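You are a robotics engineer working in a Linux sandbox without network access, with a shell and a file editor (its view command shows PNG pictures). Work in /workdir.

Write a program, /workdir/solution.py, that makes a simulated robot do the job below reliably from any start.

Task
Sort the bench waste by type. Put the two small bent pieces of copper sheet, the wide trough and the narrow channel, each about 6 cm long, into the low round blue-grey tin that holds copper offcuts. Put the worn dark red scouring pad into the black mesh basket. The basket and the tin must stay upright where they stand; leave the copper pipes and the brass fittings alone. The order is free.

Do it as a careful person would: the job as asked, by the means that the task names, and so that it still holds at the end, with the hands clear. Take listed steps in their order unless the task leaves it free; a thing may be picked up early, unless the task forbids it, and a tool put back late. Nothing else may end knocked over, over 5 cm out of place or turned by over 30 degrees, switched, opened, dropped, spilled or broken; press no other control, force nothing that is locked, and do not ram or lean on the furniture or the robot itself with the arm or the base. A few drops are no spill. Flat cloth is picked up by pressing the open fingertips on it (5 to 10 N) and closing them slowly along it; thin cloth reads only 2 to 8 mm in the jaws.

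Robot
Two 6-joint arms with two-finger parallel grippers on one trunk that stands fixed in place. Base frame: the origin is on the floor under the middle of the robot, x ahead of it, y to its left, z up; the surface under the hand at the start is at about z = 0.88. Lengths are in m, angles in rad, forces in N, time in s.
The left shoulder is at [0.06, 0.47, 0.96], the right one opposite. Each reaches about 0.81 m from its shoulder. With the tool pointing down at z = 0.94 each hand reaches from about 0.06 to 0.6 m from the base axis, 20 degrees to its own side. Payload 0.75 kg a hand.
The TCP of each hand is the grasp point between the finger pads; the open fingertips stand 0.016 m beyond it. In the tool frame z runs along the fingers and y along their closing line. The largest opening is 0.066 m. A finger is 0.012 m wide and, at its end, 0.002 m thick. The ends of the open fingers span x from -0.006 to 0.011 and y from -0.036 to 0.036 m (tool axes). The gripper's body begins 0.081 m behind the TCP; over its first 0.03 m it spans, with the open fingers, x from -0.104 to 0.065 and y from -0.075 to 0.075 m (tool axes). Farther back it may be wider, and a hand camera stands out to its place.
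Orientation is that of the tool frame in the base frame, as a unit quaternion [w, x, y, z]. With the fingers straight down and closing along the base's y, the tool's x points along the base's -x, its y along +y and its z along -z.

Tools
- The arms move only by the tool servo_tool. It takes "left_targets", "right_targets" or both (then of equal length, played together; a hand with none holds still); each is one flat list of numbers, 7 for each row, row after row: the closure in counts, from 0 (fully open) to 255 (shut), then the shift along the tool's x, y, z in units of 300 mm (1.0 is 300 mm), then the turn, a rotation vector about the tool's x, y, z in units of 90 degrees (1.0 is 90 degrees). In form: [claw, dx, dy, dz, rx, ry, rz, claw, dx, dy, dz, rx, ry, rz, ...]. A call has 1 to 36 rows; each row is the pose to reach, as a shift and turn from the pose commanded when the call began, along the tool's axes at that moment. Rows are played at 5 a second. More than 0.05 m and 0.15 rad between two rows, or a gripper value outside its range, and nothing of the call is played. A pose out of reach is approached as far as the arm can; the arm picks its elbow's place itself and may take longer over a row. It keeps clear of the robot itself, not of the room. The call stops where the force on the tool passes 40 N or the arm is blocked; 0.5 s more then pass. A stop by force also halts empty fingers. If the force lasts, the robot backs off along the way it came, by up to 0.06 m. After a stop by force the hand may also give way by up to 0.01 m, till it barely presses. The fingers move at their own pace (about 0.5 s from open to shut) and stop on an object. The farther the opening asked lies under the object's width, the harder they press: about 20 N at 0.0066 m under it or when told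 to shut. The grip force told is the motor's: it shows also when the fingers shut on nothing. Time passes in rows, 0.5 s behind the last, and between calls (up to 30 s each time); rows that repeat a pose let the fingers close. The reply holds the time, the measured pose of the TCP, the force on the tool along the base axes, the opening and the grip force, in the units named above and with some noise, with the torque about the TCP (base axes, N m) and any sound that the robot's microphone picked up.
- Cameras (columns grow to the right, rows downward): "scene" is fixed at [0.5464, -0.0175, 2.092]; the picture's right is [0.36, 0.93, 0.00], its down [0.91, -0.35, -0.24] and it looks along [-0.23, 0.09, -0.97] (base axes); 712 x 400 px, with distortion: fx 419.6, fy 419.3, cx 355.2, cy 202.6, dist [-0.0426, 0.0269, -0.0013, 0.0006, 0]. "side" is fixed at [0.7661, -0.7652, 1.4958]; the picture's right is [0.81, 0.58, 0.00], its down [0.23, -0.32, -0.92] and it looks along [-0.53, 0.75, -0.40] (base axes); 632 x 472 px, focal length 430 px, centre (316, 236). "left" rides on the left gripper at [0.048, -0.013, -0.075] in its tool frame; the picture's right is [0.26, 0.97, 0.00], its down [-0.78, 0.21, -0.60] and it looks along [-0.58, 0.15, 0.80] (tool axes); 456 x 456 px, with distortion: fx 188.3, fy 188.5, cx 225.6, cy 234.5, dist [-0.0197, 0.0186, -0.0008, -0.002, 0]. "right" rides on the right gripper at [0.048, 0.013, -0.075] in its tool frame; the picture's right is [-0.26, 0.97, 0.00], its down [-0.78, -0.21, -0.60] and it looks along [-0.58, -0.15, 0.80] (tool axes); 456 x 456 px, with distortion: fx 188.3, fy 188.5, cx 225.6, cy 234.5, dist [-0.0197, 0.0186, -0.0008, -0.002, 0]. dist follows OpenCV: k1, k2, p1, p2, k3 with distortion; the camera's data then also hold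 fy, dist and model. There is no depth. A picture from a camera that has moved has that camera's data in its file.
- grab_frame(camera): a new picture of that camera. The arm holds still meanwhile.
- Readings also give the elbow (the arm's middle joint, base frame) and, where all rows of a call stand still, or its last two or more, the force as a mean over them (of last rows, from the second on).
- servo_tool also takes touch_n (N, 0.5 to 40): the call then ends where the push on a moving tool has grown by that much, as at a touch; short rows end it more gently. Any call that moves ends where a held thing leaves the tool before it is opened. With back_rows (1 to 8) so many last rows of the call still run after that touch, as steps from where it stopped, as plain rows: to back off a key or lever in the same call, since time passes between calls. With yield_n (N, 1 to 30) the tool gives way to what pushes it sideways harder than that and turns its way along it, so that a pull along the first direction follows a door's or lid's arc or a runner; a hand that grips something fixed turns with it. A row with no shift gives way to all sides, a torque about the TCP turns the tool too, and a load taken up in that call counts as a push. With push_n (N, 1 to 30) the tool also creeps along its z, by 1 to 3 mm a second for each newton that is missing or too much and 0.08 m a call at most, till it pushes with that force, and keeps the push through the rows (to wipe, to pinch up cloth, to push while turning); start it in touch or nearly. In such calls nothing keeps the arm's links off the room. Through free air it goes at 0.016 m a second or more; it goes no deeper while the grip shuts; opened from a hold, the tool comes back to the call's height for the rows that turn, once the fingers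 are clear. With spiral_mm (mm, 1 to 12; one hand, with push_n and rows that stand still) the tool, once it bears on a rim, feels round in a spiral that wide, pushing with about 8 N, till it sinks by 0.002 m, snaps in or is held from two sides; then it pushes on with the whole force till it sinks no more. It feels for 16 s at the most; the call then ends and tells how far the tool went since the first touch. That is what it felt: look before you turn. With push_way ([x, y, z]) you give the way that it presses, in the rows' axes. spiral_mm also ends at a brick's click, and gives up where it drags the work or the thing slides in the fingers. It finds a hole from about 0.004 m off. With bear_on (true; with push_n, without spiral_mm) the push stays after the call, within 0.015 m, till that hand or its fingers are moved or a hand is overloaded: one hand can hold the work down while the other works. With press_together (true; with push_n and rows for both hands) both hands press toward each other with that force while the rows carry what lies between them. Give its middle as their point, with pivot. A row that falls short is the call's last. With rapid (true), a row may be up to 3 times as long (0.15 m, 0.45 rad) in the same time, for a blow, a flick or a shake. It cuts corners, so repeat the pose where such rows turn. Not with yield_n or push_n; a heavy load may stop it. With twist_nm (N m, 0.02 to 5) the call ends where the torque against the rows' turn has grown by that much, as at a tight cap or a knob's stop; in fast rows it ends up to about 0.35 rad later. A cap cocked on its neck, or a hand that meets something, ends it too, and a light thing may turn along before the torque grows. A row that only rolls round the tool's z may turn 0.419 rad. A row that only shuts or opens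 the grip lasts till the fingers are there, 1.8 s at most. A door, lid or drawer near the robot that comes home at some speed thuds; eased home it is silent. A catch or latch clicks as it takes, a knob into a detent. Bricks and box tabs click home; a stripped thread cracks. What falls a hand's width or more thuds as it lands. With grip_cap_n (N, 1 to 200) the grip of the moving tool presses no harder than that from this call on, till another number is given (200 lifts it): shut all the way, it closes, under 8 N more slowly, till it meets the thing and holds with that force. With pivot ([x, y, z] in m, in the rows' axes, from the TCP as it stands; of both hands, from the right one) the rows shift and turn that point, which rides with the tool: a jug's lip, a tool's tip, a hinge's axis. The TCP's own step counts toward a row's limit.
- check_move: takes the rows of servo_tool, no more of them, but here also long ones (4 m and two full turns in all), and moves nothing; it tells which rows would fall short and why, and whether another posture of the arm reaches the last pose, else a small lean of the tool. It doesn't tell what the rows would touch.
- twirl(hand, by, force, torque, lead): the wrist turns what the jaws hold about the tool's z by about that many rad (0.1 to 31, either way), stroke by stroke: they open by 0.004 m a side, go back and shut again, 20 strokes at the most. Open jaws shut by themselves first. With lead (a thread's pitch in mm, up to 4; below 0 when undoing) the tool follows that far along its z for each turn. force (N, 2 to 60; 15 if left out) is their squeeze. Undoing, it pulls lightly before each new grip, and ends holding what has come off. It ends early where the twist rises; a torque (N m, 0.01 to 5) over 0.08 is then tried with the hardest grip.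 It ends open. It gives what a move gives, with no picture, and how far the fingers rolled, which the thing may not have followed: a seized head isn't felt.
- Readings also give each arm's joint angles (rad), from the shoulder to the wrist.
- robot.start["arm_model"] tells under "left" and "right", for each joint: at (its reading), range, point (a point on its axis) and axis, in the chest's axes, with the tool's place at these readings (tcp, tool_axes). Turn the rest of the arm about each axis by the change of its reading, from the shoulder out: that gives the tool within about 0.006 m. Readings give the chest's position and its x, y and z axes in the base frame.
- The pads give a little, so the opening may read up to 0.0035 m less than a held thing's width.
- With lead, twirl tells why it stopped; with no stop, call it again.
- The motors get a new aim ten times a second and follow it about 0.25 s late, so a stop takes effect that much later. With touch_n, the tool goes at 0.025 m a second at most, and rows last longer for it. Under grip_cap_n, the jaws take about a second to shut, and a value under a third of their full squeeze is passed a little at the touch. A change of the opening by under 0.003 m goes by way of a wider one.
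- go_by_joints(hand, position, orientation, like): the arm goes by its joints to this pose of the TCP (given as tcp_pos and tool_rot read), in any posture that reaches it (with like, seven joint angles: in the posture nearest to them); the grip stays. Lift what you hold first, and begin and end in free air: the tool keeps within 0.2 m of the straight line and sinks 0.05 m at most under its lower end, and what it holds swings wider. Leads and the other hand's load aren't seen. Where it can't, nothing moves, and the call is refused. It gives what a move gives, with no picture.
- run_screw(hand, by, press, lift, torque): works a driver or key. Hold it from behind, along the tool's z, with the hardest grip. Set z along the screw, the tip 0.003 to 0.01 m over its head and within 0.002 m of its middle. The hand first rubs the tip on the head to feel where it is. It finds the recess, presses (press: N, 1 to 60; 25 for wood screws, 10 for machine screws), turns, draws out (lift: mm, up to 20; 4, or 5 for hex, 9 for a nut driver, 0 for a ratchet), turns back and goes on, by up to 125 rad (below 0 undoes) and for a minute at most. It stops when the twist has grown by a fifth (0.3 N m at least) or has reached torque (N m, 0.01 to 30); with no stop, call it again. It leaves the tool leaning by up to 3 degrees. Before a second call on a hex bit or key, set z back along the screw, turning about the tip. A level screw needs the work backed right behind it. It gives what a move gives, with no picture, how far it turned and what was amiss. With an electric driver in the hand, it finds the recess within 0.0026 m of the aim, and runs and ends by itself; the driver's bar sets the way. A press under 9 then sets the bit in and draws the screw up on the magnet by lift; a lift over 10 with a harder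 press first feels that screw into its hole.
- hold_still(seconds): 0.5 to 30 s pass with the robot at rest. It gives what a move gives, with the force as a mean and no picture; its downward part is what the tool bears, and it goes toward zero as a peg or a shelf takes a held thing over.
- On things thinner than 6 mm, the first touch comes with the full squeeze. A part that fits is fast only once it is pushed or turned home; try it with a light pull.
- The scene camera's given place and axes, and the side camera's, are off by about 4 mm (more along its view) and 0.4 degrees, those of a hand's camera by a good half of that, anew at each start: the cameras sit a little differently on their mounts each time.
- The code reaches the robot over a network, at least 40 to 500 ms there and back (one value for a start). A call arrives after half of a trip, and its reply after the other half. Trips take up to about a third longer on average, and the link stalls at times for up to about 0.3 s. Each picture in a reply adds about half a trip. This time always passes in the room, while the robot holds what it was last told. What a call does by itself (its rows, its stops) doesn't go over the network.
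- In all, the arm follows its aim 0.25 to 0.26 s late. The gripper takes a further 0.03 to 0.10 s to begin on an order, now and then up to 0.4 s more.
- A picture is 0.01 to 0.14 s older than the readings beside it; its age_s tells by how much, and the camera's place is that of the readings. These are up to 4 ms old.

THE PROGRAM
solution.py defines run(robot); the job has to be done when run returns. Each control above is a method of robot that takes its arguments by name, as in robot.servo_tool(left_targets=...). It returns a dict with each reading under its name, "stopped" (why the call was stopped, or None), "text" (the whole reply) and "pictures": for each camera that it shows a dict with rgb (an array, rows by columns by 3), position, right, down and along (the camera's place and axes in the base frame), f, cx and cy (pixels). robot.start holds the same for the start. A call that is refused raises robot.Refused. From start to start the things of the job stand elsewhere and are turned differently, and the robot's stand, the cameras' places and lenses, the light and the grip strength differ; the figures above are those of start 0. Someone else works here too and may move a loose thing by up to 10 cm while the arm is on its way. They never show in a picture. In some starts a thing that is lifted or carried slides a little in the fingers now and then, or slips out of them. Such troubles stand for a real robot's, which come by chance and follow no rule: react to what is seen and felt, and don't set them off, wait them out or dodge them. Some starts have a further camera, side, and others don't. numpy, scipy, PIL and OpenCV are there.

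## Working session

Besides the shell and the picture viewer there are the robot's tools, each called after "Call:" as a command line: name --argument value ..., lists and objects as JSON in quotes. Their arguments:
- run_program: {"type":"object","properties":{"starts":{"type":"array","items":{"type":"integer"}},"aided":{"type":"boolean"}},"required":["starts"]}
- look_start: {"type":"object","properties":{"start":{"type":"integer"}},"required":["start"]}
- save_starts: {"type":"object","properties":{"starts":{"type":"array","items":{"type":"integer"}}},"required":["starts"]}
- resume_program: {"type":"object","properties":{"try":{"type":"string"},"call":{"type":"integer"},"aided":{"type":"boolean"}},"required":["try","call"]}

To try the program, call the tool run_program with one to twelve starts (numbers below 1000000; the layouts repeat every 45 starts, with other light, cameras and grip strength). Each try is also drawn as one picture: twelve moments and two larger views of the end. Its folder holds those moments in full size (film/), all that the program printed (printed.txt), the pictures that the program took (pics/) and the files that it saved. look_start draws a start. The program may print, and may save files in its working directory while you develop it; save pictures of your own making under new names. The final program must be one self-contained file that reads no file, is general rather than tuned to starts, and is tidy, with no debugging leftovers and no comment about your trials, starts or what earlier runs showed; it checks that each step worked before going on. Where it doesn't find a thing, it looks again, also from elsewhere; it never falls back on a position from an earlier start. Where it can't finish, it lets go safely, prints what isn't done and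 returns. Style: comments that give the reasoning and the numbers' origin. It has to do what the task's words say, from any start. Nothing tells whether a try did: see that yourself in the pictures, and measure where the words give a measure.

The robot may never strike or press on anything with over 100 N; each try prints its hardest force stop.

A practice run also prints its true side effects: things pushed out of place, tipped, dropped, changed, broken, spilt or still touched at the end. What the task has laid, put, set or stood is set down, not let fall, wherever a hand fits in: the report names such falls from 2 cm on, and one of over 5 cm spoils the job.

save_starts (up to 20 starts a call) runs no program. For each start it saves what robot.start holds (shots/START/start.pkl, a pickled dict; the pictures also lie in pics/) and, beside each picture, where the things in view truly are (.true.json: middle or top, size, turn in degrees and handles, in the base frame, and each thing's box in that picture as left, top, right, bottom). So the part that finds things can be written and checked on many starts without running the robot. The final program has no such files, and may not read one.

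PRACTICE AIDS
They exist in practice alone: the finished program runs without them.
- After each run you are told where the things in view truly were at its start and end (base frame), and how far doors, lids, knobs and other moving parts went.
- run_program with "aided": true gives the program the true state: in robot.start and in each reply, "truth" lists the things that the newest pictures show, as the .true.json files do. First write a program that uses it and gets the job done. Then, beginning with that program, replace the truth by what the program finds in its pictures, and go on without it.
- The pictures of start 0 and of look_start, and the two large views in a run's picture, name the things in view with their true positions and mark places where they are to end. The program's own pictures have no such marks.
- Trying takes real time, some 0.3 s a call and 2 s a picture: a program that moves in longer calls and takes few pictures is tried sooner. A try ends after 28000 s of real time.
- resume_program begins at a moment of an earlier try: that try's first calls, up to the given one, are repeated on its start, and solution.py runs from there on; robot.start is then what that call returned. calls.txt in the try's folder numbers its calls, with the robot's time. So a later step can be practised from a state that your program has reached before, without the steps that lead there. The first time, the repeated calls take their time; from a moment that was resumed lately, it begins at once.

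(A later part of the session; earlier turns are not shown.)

View /workdir/view/a.png

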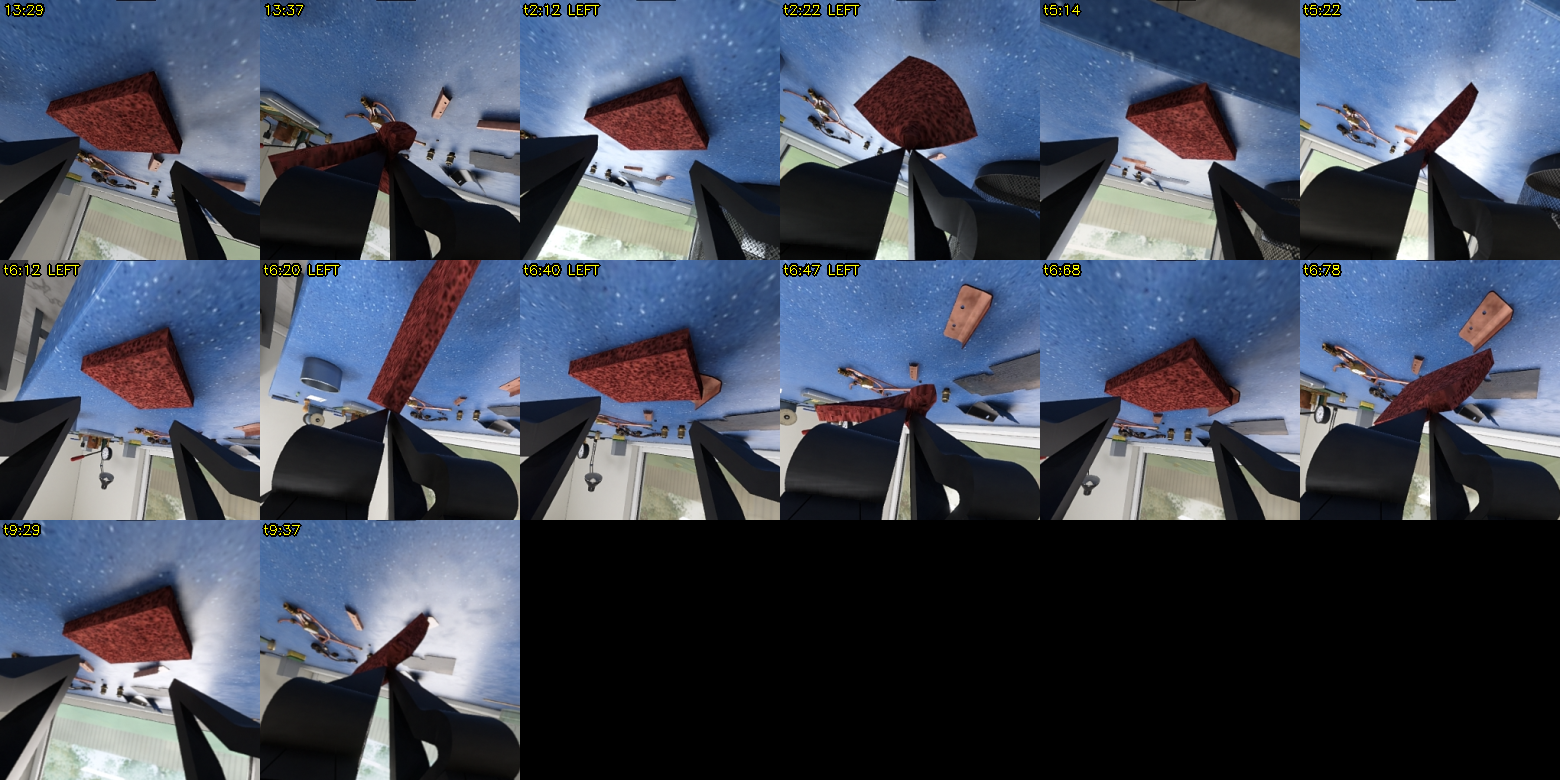

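```bash
cd /workdir; ls dev runs | tr '\n' ' '; for d in runs/00* runs/01[0-5]*; do echo "== $d $(wc -l < $d/calls.txt) calls: $(grep -c . $d/printed.txt)"; done; sed -n '/^def run/,$p' runs/003*/solution.py | head -50
```

```text
dev: __pycache__ arm0.py arm1.py at.py body.py build.sh col.py crop.py dv.py ed.py kin.py lg.sh main.py mont.py ortho.py padv.py sel.py src t1.py t2.py t3.py tab.py tp.py tv.py tv2.py tv3.py  runs: 003_start0 004_start0 005_start3 006_start0 007_start0 008_start0 009_start15 009_start8 010_start12 011_start1 012_start12 013_start12 014_start12 015_start3 016_start3 017_start0 017_start1 017_start2 017_start4 017_start5 017_start6 018_start0 018_start13 018_start2 018_start5 018_start6 018_start9 == runs/003_start0 17 calls: 53
== runs/004_start0 66 calls: 68
== runs/005_start3 22 calls: 25
== runs/006_start0 16 calls: 26
== runs/007_start0 51 calls: 18
== runs/008_start0 21 calls: 16
== runs/009_start15 46 calls: 40
== runs/009_start8 46 calls: 40
== runs/010_start12 14 calls: 23
== runs/011_start1 40 calls: 0
== runs/012_start12 52 calls: 15
== runs/013_start12 6 calls: 0
== runs/014_start12 105 calls: 0
== runs/015_start3 14 calls: 4
def run(robot):
    import os
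    print(os.getcwd(),os.listdir('.'),os.path.exists('/workdir/dev/kin.py'))
    print([x for x in dir(robot) if not x.startswith('__')])
    a=A(robot,'right')
    T={t['name']:t for t in robot.start['truth']}
    c=np.array(T['copper channel']['centre'])
    R=toolR(np.radians(12),np.radians(15),np.radians(30))
    o=a.go(c+[0,0,0.10]-0.03*R[:,2],R)
    print(o['text']);print(o.keys())
    t=time.time();o=robot.grab_frame(camera='right');print(time.time()-t,o['text'],o.keys())
    o=a.go(c+[0,0,0.05],R,hold=2)
    o=robot.grab_frame(camera='right')
    o=robot.grab_frame(camera='side')
    o=a.go(c+[0,0,0.05],R,c=128,hold=2)
    o=robot.grab_frame(camera='right')
    o=a.go(c+[0,0,0.05],R,c=255,hold=2)
    o=robot.grab_frame(camera='right')
    c=np.array(T['copper trough']['centre'])
    R=toolR(np.radians(40),np.radians(25),np.radians(40))
    o=a.go(c+[0,0,0.06],R,c=0,hold=2)
    o=robot.grab_frame(camera='right')
    c=np.array(T['scouring pad']['centre'])
    R=toolR(np.radians(40))
    o=a.go(c+[0,0,0.07],R,c=0,hold=2)
    o=robot.grab_frame(camera='right')
    c=np.array(T['scrap tin']['centre'])
    R=toolR(np.radians(30))
    o=a.go(c+[0,0,0.10],R,c=0,hold=2)
    o=robot.grab_frame(camera='right')
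    o=robot.check_move(right_targets=[0,-1.0,0,0,0,0,0]);print(o['text'],o.keys())
    o=robot.hold_still(seconds=0.5);print(o['text'],o.keys())
```

```bash
cd /workdir; for r in 005 006 007 009_start8; do echo "=== $r"; sed -n '/^def run/,$p' runs/$r*/solution.py | cut -c1-160| head -32; cut -c1-120 runs/$r*/printed.txt | head -14; done
```

```text
=== 005
def run(robot):
    a=A(robot,'right');b=A(robot,'left')
    # right arm side-on to the side camera
    a.go([0.42,-0.22,1.02],toolR(0.6),c=0,hold=2);robot.grab_frame(camera='side');robot.grab_frame(camera='scene')
    a.go([0.42,-0.22,1.02],toolR(0.6+1.57),c=0,hold=2);robot.grab_frame(camera='side')
    a.go([0.42,-0.22,1.02],c=255,hold=3);robot.grab_frame(camera='side')
    u=np.array([np.cos(.5),np.sin(.5),0]);R=toolR(.5,0.8)
    for d in [.55,.57,.58,.585,.59,.595,.6,.59,.58,.57,.55]:
        h=.15;a.go(SH['right']+u*np.sqrt(d*d-h*h)+[0,0,h]+R[:,2]*L3,R,c=255)
        print(d)
        if d==.58: robot.grab_frame(camera='side');robot.grab_frame(camera='scene')
    pickle.dump(LOG,open('log.pkl','wb'))
  3.2 r cmd [ 0.42 -0.22  1.02] e [ 3.1 -4.6 -5.4] dq [-10   9   6  -3  -3  -5] F [-15.3, -9.5, -6.6] g 0.066 0.0 
  7.7 r cmd [ 0.42 -0.22  1.02] e [ 1.  -1.6 -4.6] dq [-1 10  2 -7  1  4] F [-2.3, -1.9, 0.8] g 0.066 0.1 
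  9.8 r cmd [ 0.42 -0.22  1.02] e [ 0.9 -1.4 -4.7] dq [-1 10  2 -5  1  1] F [0.6, 1.1, 0.8] g 0.0 23.5 
 14.0 r cmd [ 0.65  -0.148  0.971] e [-3.1 -5.4 -9.6] dq [-4 -3 26 -2  3 -3] F [-19.4, -11.2, -1.2] g 0.0 23.6 
0.55
 14.9 r cmd [ 0.668 -0.138  0.971] e [ -0.7  -3.9 -10. ] dq [-3  2 22 -5 -9 -2] F [-23.0, -12.8, -4.0] g 0.0 23.5 
0.57
 15.8 r cmd [ 0.677 -0.133  0.971] e [-2.  -4.8 -9.8] dq [ -3  -8  40  -5 -15  -2] F [-26.4, -14.2, -3.3] g 0.0 23.5 
0.58
 17.4 r cmd [ 0.682 -0.13   0.971] e [-1.8 -4.5 -9.4] dq [ -3 -10  42  -5 -15  -2] F [-28.5, -15.5, -3.7] g 0.0 23.2 
0.585
 18.2 r cmd [ 0.687 -0.128  0.971] e [-0.9 -4.  -9.9] dq [ -3  -4  34  -5 -11  -2] F [-29.8, -15.6, -4.2] g 0.0 23.3 
0.59
 19.1 r cmd [ 0.691 -0.125  0.971] e [-0.4 -3.8 -8.5] dq [-3 -2 25 -5 -5 -2] F [-30.0, -16.1, -4.3] g 0.0 23.3 
=== 006
def run(robot):
    a=Arm(robot,'right')
    T={t['name']:t for t in robot.start['truth']}
    C=np.array(T['scouring pad']['corners']);c=C.mean(0)
    e=max([C[1]-C[0],C[2]-C[1]],key=np.linalg.norm);e/=np.linalg.norm(e)
    if e@(c-SH['right'])<0:e=-e
    R=toolR(np.arctan2(e[1],e[0]))
    g=c-0.025*e+np.array([-0.003,0.003,0])*0
    a.go(g+[0,0,.08],R);a.go(g+[0,0,.04],R);a.go(g+[0,0,.03],R);a.pic()
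    a.grip([0]*8,push_n=6);a.pic();print(a.o['text'][-600:]);print(a.truth['scouring pad'])
    a.grip([int(x) for x in np.linspace(20,255,14)]+[255]*3,push_n=6);a.pic();a.pic('side');print(a.truth['scouring pad'])
    a.go(a.p+[0,0,.12],R);a.pic();a.pic('side');print(a.truth['scouring pad'])
    a.sync()
    a.go(a.p+[0,0,.1],R);a.pic();a.pic('side');print(a.truth['scouring pad'])
    pickle.dump(LOG,open('log.pkl','wb'))
  5.0 r go [ 0.3216 -0.1128  0.9685] [-0.6  3.2  2.5] lead [ -4   2 -13   1  -2 -13] F [-8.0, -12.0, -2.9] g 0.0659 0.1 
  6.5 r go [ 0.3207 -0.1162  0.9267] [-1.5 -0.2  0.7] lead [-7  3  3  6 -8 -5] F [-0.1, 1.9, 5.9] g 0.0659 0.1 
  7.5 r go [ 0.3213 -0.117   0.9172] [-0.9 -1.   1.2] lead [-6  6 -1  7 -5 -3] F [0.2, 1.5, 5.8] g 0.0659 0.1 
 10.4 r grip [ 0.3221 -0.1164  0.9035]  lead [ -5  -9 -26   6  42  -2] F [0.7, 1.9, 9.5] g 0.0659 0.1 
0.003, -0.335, 0.0, 1.585, 0.002, 1.901, -0.003]
left_elbow: [0.0158, 0.471, 1.2643]
right_tcp_pos: [0.3221, -0.1164, 0.9035]
right_tool_rot: [0.006, -0.551, 0.835, 0.002]
right_ft_force: [0.7, 1.9, 9.5]
right_mean force: [0.39, 2.1, 7.58]
right_ft_torque: [-0.3, 0.24, 0.08]
right_finger_gap: 0.0659
right_grip_force: 0.1
right_joint angles: [0.934, 0.36, 0.0, 1.611, 0.0, 1.159, -0.234]
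=== 007
def run(robot):
    a=Arm(robot,'right');a.truth={t['name']:t for t in robot.start['truth']}
    k=.022/2**.5
    attempt(a,'corner',-.05+k,-.035+k,np.pi/4,.066,3)
    attempt(a,'edge wide',0,-.008,0,.066,10)
    attempt(a,'edge mid',0,-.022,0,.04,10)
    pickle.dump(LOG,open('log.pkl','wb'))
== corner
  pad seen [ 0.3253 -0.0926  0.886 ] 0.1044 0.0723
 13.5 r grip [ 0.3313 -0.1305  0.9046]  lead [  4 -10 -15   1  22   8] F [2.0, 1.9, 6.2] g 0.0659 0.1 
 18.1 r grip [ 0.3326 -0.1296  0.8977]  lead [  1 -18 -27  11  52   2] F [-3.2, -4.3, 0.5] g 0.0199 2.2 stopped in row 6
 21.3 r go [ 0.3327 -0.1285  0.9735] [0.1 1.1 5.8] lead [ -3 -20 -17   3  14  -1] F [1.1, 1.0, -8.3] g 0.0057 12.6 
{'name': 'scouring pad', 'centre': [0.334, -0.092, 0.964], 'corners': [[0.37, -0.082, 0.93], [0.331, -0.034, 0.959], [0.
== edge wide
  pad seen [ 0.3224 -0.0911  0.886 ] 0.1047 0.0724
 38.5 r grip [ 0.3313 -0.0893  0.9022]  lead [  1 -13 -19  -6  40  11] F [1.3, 3.4, 14.4] g 0.0659 0.0 
 42.9 r grip [ 0.3302 -0.0882  0.9028]  lead [ -4 -13 -17  -1  39  -1] F [2.2, 5.3, 15.4] g 0.0087 16.0 
 46.3 r go [ 0.3318 -0.0913  0.9662] [ 1.6 -3.1 -6.6] lead [  6 -47 -25   1   9   5] F [0.8, 0.1, -8.0] g 0.0039 6.2 
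{'name': 'scouring pad', 'centre': [0.313, -0.09, 0.933], 'corners': [[0.361, -0.056, 0.943], [0.303, -0.035, 0.914], [0
== edge mid
  pad seen [ 0.2971 -0.0883  0.886 ] 0.1047 0.0724
=== 009_start8
def run(robot):
    a=Arm(robot,'right');T={t['name']:t for t in robot.start['truth']}
    for n in ['copper channel','copper trough']:
        print('==',n);a.v=False
        c=np.array(T[n]['centre']);c[2]=.88;r=c-SH['right'];yaw=np.arctan2(r[1],r[0])
        R=toolR(yaw,need_tilt('right',c+[0,0,.06],yaw));a.go(c+[0,0,.09],R,c=0);c,y2,w=see_piece(a,c)
        t=need_tilt('right',c,y2);print('rel',np.degrees(y2-yaw).round(),'tilt',t and np.degrees(t))
        if t is not None and t<.6:
            R=toolR(y2,t);a.go(c+[0,0,.05]-R@TIP,R,c=claw(w+.02));c,y2,w=see_piece(a,c);R=toolR(y2,t);a.v=True
            a.go(c+[0,0,.02]-R@TIP,R)
            a.go(c+[0,0,-.012]-R@TIP,R,step=.004,touch_n=3);resync(a);a.pic()
            a.grip([int(x) for x in np.linspace(a.c,255,5)]+[255]*2);resync(a);a.pic()
            a.go(a.p+[0,0,.05],R,step=.01);resync(a);a.pic();a.pic('side');print(tr(a,n))
            a.go(c+[0,0,.003]-R@TIP,R,step=.01);resync(a);a.grip([claw(w+.015)]*2);a.go(a.p+[0,0,.06],R)
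            c,y2,w=see_piece(a,c)
        R=toolR(yaw,max(.2,need_tilt('right',c,yaw)));a.go(c+[0,0,.05]-R@TIP,R,c=claw(.003));a.v=True
        a.go(c+[0,0,.02]-R@TIP,R);a.go(c+[0,0,-.012]-R@TIP,R,step=.004,touch_n=3);resync(a);a.pic();print(tr(a,n))
        a.go(a.p-.06*np.array([np.cos(yaw),np.sin(yaw),0.05]),R,step=.006);resync(a);a.pic();print(tr(a,n))
        a.go(a.p+[0,0,.06],R)
== copper channel
  piece seen [ 0.4756 -0.1883  0.88  ] 0.0562 0.0161
rel 1.0 tilt 0.0
  piece seen [ 0.4757 -0.1876  0.88  ] 0.0561 0.0159
  8.6 r go [ 0.4773 -0.1859  0.9147] [-0.4  0.2 -1.3] lead [-5 -3  6  5 -8 -8] F [2.8, 3.3, 6.5] g 0.0361 0.0 
 10.9 r go [ 0.4772 -0.1871  0.896 ] [-0.5 -1.  12. ] lead [ -4  15  21   6 -39  -8] F [-2.5, -0.1, -1.9] g 0.0359 0.1 s
 14.4 r grip [ 0.4756 -0.1897  0.8965]  lead [  3  -1   4  -1 -19   7] F [-2.8, -2.7, 1.6] g 0.0148 33.3 
 17.1 r go [ 0.4767 -0.1887  0.9561] [1.1 1.  9.6] lead [  3 -41  14  -1 -22  11] F [-1.9, -1.1, -9.6] g 0.0147 32.6 
([0.478, -0.184, 0.944], -159.0, 9)
 20.4 r go [ 0.4784 -0.188   0.907 ] [ 0.7 -1.9  8. ] lead [  6  12  12   1 -21  11] F [3.8, 1.9, 6.3] g 0.0147 33.1 
 21.9 r grip [ 0.4775 -0.1882  0.9034]  lead [  5   6  10   0 -21  11] F [-9.5, -5.2, 0.6] g 0.0304 0.0 
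 23.7 r go [ 0.4784 -0.1868  0.9719] [0.9 1.4 8.5] lead [  4 -45  18   0 -23  11] F [-1.5, -1.0, -8.0] g 0.0304 0.1 
  piece seen [ 0.4865 -0.1907  0.88  ] 0.0562 0.0159
 25.6 r go [ 0.4866 -0.1919  0.9544] [ 0.7 -0.8  8.2] lead [  0 -38  34   1 -43   6] F [18.7, 12.9, 2.0] g 0.0033 0.0 
```

```bash
cd /workdir/dev; ls; wc -l src/*; cat src/a_head.py src/b_vision.py
```

```text
__pycache__
arm0.py
arm1.py
at.py
body.py
build.sh
col.py
crop.py
dv.py
ed.py
kin.py
lg.sh
main.py
mont.py
ortho.py
padv.py
sel.py
src
t1.py
t2.py
t3.py
tab.py
tp.py
tv.py
tv2.py
tv3.py
   64 src/a_head.py
  219 src/b_vision.py
  103 src/c_body.py
  109 src/d_room.py
  165 src/e_plan.py
  134 src/f_arm.py
  300 src/g_job.py
   84 src/z_debug.py
 1178 total
"""Sort the bench waste: both bent copper pieces into the tin, the scouring pad into the basket.

The job is a loop: survey the bench from above with the arms out of the way, move one thing a
step toward its place, survey again. So a thing that slipped or was moved is simply found anew.
Only the right arm reaches into the tin and only the left into the basket; a thing which that
arm cannot grip where it lies is first slid over the bench under the fingertips.
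Lengths are in m and angles in rad, in the base frame unless said otherwise.
"""
from dataclasses import dataclass, replace

import cv2
import numpy as np
from scipy.spatial.transform import Rotation

UP = np.array([0.0, 0.0, 1.0])
BENCH = 0.88
RANDOM = np.random.default_rng(0)

# Measured sizes of the things: length, width and height.
SIZES = {"pad": (0.104, 0.072, 0.012), "trough": (0.056, 0.027, 0.010),
         "channel": (0.056, 0.015, 0.008)}
PIECES = ["trough", "channel"]
TIN_RADIUS, TIN_TOP = 0.042, BENCH + 0.045
OFFCUT_TOP = BENCH + 0.011
BASKET_FOOT, BASKET_RIM, BASKET_TOP = 0.105, 0.126, BENCH + 0.29
CORNER_DEPTH = 0.019  # the fingertips reach 7 mm farther in, where the pad is 0.052 wide
CLUTTER_HEIGHT = 0.035  # the valves, the tallest things within reach besides tin and basket


class Setback(Exception):
    """A step did not work; the bench is surveyed again."""


@dataclass
class Thing:
    name: str
    centre: np.ndarray  # on the bench's surface
    angle: float        # of its long side
    score: float = 1.0  # how well it matched in the picture, 1 at best

    def beyond(self, points):
        """How far points lie outside its outline."""
        sides = (points - self.centre) @ level(self.angle + np.array([0, np.pi / 2])).T
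        return (abs(sides) - np.array(SIZES[self.name][:2]) / 2).max(-1)


def ramp(value, low, high):
    return np.clip((value - low) / (high - low), 0.0, 1.0)


def level(angle):
    """Level unit vectors at these headings."""
    return np.stack([np.cos(angle), np.sin(angle), np.zeros_like(angle)], -1)


def apart(a, b):
    """Level distance."""
    return np.hypot(a[..., 0] - b[..., 0], a[..., 1] - b[..., 1])


def combinations(*choices):
    return [grid.ravel() for grid in np.meshgrid(*choices, indexing="ij")]


# ---------------------------------------------------------------------------------- seeing

def project(picture, points):
    """Pixel columns and rows of points; -1 for those far outside the field of view."""
    ray = points - np.asarray(picture["position"])
    depth = np.maximum(ray @ picture["along"], 1e-6)
    x, y = ray @ picture["right"] / depth, ray @ picture["down"] / depth
    k1, k2, p1, p2, k3 = picture.get("dist", np.zeros(5))
    r2 = np.minimum(x * x + y * y, 3.0)  # beyond 60 degrees the lens model is void
    gain = 1 + k1 * r2 + k2 * r2 ** 2 + k3 * r2 ** 3
    u = x * gain + 2 * p1 * x * y + p2 * (r2 + 2 * x * x)
    v = y * gain + 2 * p2 * x * y + p1 * (r2 + 2 * y * y)
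    column = np.where(r2 < 3.0, picture["f"] * u + picture["cx"], -1)
    row = np.where(r2 < 3.0, picture.get("fy", picture["f"]) * v + picture["cy"], -1)
    return column.astype(np.float32), row.astype(np.float32)


def tints(rgb):
    """Warmth (log red/blue), redness (log red/green) and brightness.

    Ratios hardly change with the light; the 8 counts added calm the grain in dark places.
    """
    log = np.log(rgb.astype(np.float32) + 8)
    return log[..., 0] - log[..., 2], log[..., 0] - log[..., 1], rgb.max(-1).astype(np.float32)


class View:
    """A picture redrawn to scale on a plane, with maps (0 to 1) of what each cell looks like.

    With the colour cast taken out, the blue bench has a warmth of -0.2 (in a sheen) to -0.7,
    grey has 0 and copper 0.2 to 0.45. Copper's redness is under 0.35, the pad's over 0.6.
    """

    def __init__(self, picture, middle, half, step, axes=np.eye(3)):
        self.step = step
        u, v = self.cells(half)
        self.points = middle + u[..., None] * axes[:, 0] + v[..., None] * axes[:, 1]
        image = np.ascontiguousarray(picture["rgb"])
        column, row = project(picture, self.points)
        self.seen = ((column >= 0) & (column <= image.shape[1] - 1)
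                     & (row >= 0) & (row <= image.shape[0] - 1))
        warmth, redness, self.light = tints(cv2.remap(image, column, row, cv2.INTER_LINEAR))

        # The robot is dark grey and shows in every picture, which gives the cast.
        all_warmth, all_redness, all_light = tints(image[::3, ::3])
        grey = (abs(all_warmth) < 0.2) & (abs(all_redness) < 0.13) & (all_light < 125)
        if grey.any():
            warmth -= np.median(all_warmth[grey])
            redness -= np.median(all_redness[grey])

        # The sheen varies over the bench, so each cell is compared with the blue around it.
        blue = self.seen & (warmth < -0.15)
        weight = self.blur(blue, 0.04) + 0.01
        bench_warmth = (self.blur(warmth * blue, 0.04) - 0.004) / weight
        shade = self.light * weight / (self.blur(self.light * blue, 0.04) + 1.5)
        self.foreign = np.where(self.seen, np.maximum(ramp(1 - warmth / bench_warmth, 0.25, 0.7),
                                                      1 - ramp(shade, 0.25, 0.4)), 1.0)
        self.red = ramp(redness, 0.35, 0.55) * self.seen
        self.warm = (ramp(warmth, 0.0, 0.14) * ramp(redness, 0.02, 0.1) * ramp(self.light, 25, 45)
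                     * self.seen)
        self.copper = self.warm * ramp(shade, 0.45, 0.75) * (1 - ramp(redness, 0.42, 0.55))
        self.dark = (self.foreign * (1 - ramp(warmth, 0.1, 0.2)) * (1 - ramp(shade, 0.7, 0.9))
                     * self.seen)

    def cells(self, half):
        rows, columns = np.ceil(np.broadcast_to(half, 2) / self.step)
        return np.mgrid[-rows:rows + 1, -columns:columns + 1] * self.step

    def blur(self, values, sigma):
        return cv2.GaussianBlur(values.astype(np.float32), (0, 0), sigma / self.step)

    @staticmethod
    def mean(values, stencil):
        """The mean of the values under the stencil, for every place of the stencil."""
        padded = np.pad(values.astype(np.float32), len(stencil) // 2, "edge")
        return cv2.matchTemplate(padded, np.float32(stencil / stencil.sum()), cv2.TM_CCORR)

    def fit(self, inside, outside, depth, a, b):
        """How well a shape is filled with `inside` while a 1 cm band round it lacks `outside`.

        depth is the distance beyond its outline; a and b tell its four sides apart. The worst
        side counts extra, so that the end of a handle or a plate's corner does not pass.
        """
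        band = (depth > 0.002) & (depth < 0.012)
        sides = [self.mean(outside, band & side) for side in (a > abs(b), -a > abs(b),
                                                              b > abs(a), -b > abs(a))]
        filled = self.mean(inside, ramp(-depth, -self.step / 2, self.step / 2))
        return filled - 0.6 * np.mean(sides, 0) - 0.4 * np.max(sides, 0)

    def discs(self, inside, outside, radius):
        u, v = self.cells(radius + 0.012)
        return self.fit(inside, outside, np.hypot(u, v) - radius, u, v)

    def rectangles(self, inside, outside, name, angles):
        """For every cell, the best score of that thing's outline and the angle it has then."""
        length, width = SIZES[name][:2]
        u, v = self.cells(np.hypot(length, width) / 2 + 0.017)
        scores = []
        for angle in angles:
            a, b = u * np.cos(angle) + v * np.sin(angle), v * np.cos(angle) - u * np.sin(angle)
            depth = np.maximum(abs(a) - length / 2, abs(b) - width / 2)
            scores.append(self.fit(inside, outside, depth, a / length, b / width))
        return np.max(scores, 0), angles[np.argmax(scores, 0)]

    def peak(self, score, allowed=True):
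        """The best cell; the blur finds the middle of a flat top."""
        smooth = np.where(allowed, self.blur(score, 0.002), -np.inf)
        return np.unravel_index(np.argmax(smooth), smooth.shape)

    def on_bench(self, cell):
        return np.append(self.points[cell][:2], BENCH)

    def pieces(self, allowed, outside):
        """The two best matches of a copper piece, the better one first."""
        inside = np.minimum(self.foreign * self.seen, 2 * self.blur(self.copper, 0.003))
        angles = np.radians(np.arange(0, 180, 10 if self.step > 0.002 else 5))
        fits = {name: self.rectangles(inside, outside, name, angles) for name in PIECES}
        things = []
        for _ in PIECES:
            matches = []
            for name, (score, angle) in fits.items():
                cell = self.peak(score, allowed)
                matches.append(Thing(name, self.on_bench(cell), angle[cell], score[cell]))
            things.append(max(matches, key=lambda thing: thing.score))
            allowed = allowed & (things[-1].beyond(self.points) > 0.008)
        return things

    def pads(self, allowed):
        """The red patch most like the pad in size and squareness, in a list of one or none."""
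        things = []
        for outline in cv2.findContours(np.uint8(self.blur(self.red, 0.002) > 0.6),
                                        cv2.RETR_EXTERNAL, cv2.CHAIN_APPROX_SIMPLE)[0]:
            box = cv2.boxPoints(cv2.minAreaRect(outline))[:, ::-1]  # as rows and columns
            cell = tuple(np.clip(np.rint(box.mean(0)).astype(int), 0, np.array(allowed.shape) - 1))
            short, long = sorted(np.diff(box[:3], axis=0) * self.step, key=np.linalg.norm)
            size = np.linalg.norm([long, short], axis=1) + self.step
            if allowed[cell] and size[1] > 0.03:
                filled = cv2.contourArea(outline) * self.step ** 2 / size.prod()
                score = filled * (1 - 0.6 * abs(np.log(size / SIZES["pad"][:2])).sum())
                things.append(Thing("pad", self.on_bench(cell), np.arctan2(long[1], long[0]), score))
        return sorted(things, key=lambda thing: thing.score)[-1:]


def whole_bench(picture, height):
    """All that the two arms can reach, in cells about as fine as the overhead camera's pixels."""
    return View(picture, np.array([0.48, 0.05, height]), (0.36, 0.7), 0.0025)


def find_basket(picture, last=None):
    """The mesh is hard to see, but the basket's floor and foot band make a dark disc.

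    Given its last place, the basket is taken to be there still unless another fits clearly better.
    """
    view = (whole_bench(picture, BENCH + 0.017) if last is None
            else View(picture, last + 0.017 * UP, 0.24, 0.003))
    score = view.discs(view.dark, view.foreign, BASKET_FOOT + 0.003)
    if last is None:
        cell = view.peak(score)
    else:
        cell = view.peak(score, apart(view.points, last) < 0.125)
        if score[cell] < max(score[apart(view.points, last) < 0.012].max() + 0.08, 0.25):
            return last, score[cell]
    return view.on_bench(cell), score[cell]


def find_tin(picture):
    """From afar the tin is a grey disc with some copper in it."""
    view = whole_bench(picture, TIN_TOP)
    offcuts = view.mean(view.copper, np.hypot(*view.cells(TIN_RADIUS)) < 0.8 * TIN_RADIUS)
    score = view.discs(view.foreign * (1 - view.red) * view.seen, view.foreign, TIN_RADIUS)
    score -= 0.3 * (1 - ramp(offcuts, 0.0, 0.05))
    cell = view.peak(score)
    return view.on_bench(cell), score[cell]


def tin_below(picture, tin, tip):
    """From the hand over it, the tin is a grey disc with a dark inner wall on the blue bench.

    The fingers fill the picture below their tips; that part and all copper are left out.
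    """
    view = View(picture, tin + (TIN_TOP - BENCH) * UP, 0.16, 0.0015)
    clear = ((project(picture, view.points)[1] < project(picture, tip)[1])
             * view.seen * (1 - view.copper))
    depth = np.hypot(*view.cells(TIN_RADIUS + 0.01)) - TIN_RADIUS

    def share(values, stencil):
        return view.mean(values * clear, stencil) / np.maximum(view.mean(clear, stencil), 0.4)

    score = (share(view.dark, abs(depth + 0.006) < 0.003) + share(view.foreign, depth < 0)
             + share(2 - view.dark - view.foreign, abs(depth - 0.006) < 0.004)) / 2 - 1
    cell = view.peak(score)
    return view.on_bench(cell), score[cell]


def near_corner(picture, pad, tip):
    """The pad, shifted so that its corner by the fingertips lies just where the picture has it.

    From low down its far parts are too foreshortened to fit the whole outline.
    """
    inward = level(pad.angle + np.array([0, np.pi / 2]))
    inward *= np.sign(inward @ (pad.centre - tip))[:, None]
    corner = pad.centre - np.array(SIZES["pad"][:2]) / 2 @ inward
    view = View(picture, corner, 0.06, 0.001)
    cells = (view.points[view.blur(view.red, 0.001) > 0.4] - corner) @ inward.T
    cells = cells[cells.max(1) < 0.035]
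    if len(cells) < 300:  # a quarter of what the corner fills
        raise Setback("the pad's corner is not where it was")
    return replace(pad, centre=pad.centre + (np.percentile(cells, 2, axis=0) - 0.001) @ inward)


def in_hand(picture, tip, tool):
    """Whether copper or red shows at the fingertips, and how far to their side its middle is."""
    view = View(picture, tip, 0.03, 0.001, tool)
    x, y = view.cells(0.03)
    across = view.warm * (abs(x - 0.004) < 0.008)
    # A held thing fills a tenth or more of this disc, most of which the fingers hide.
    return view.warm[np.hypot(x, y) < 0.011].mean() > 0.04, (across * y).sum() / (across.sum() + 1)
```

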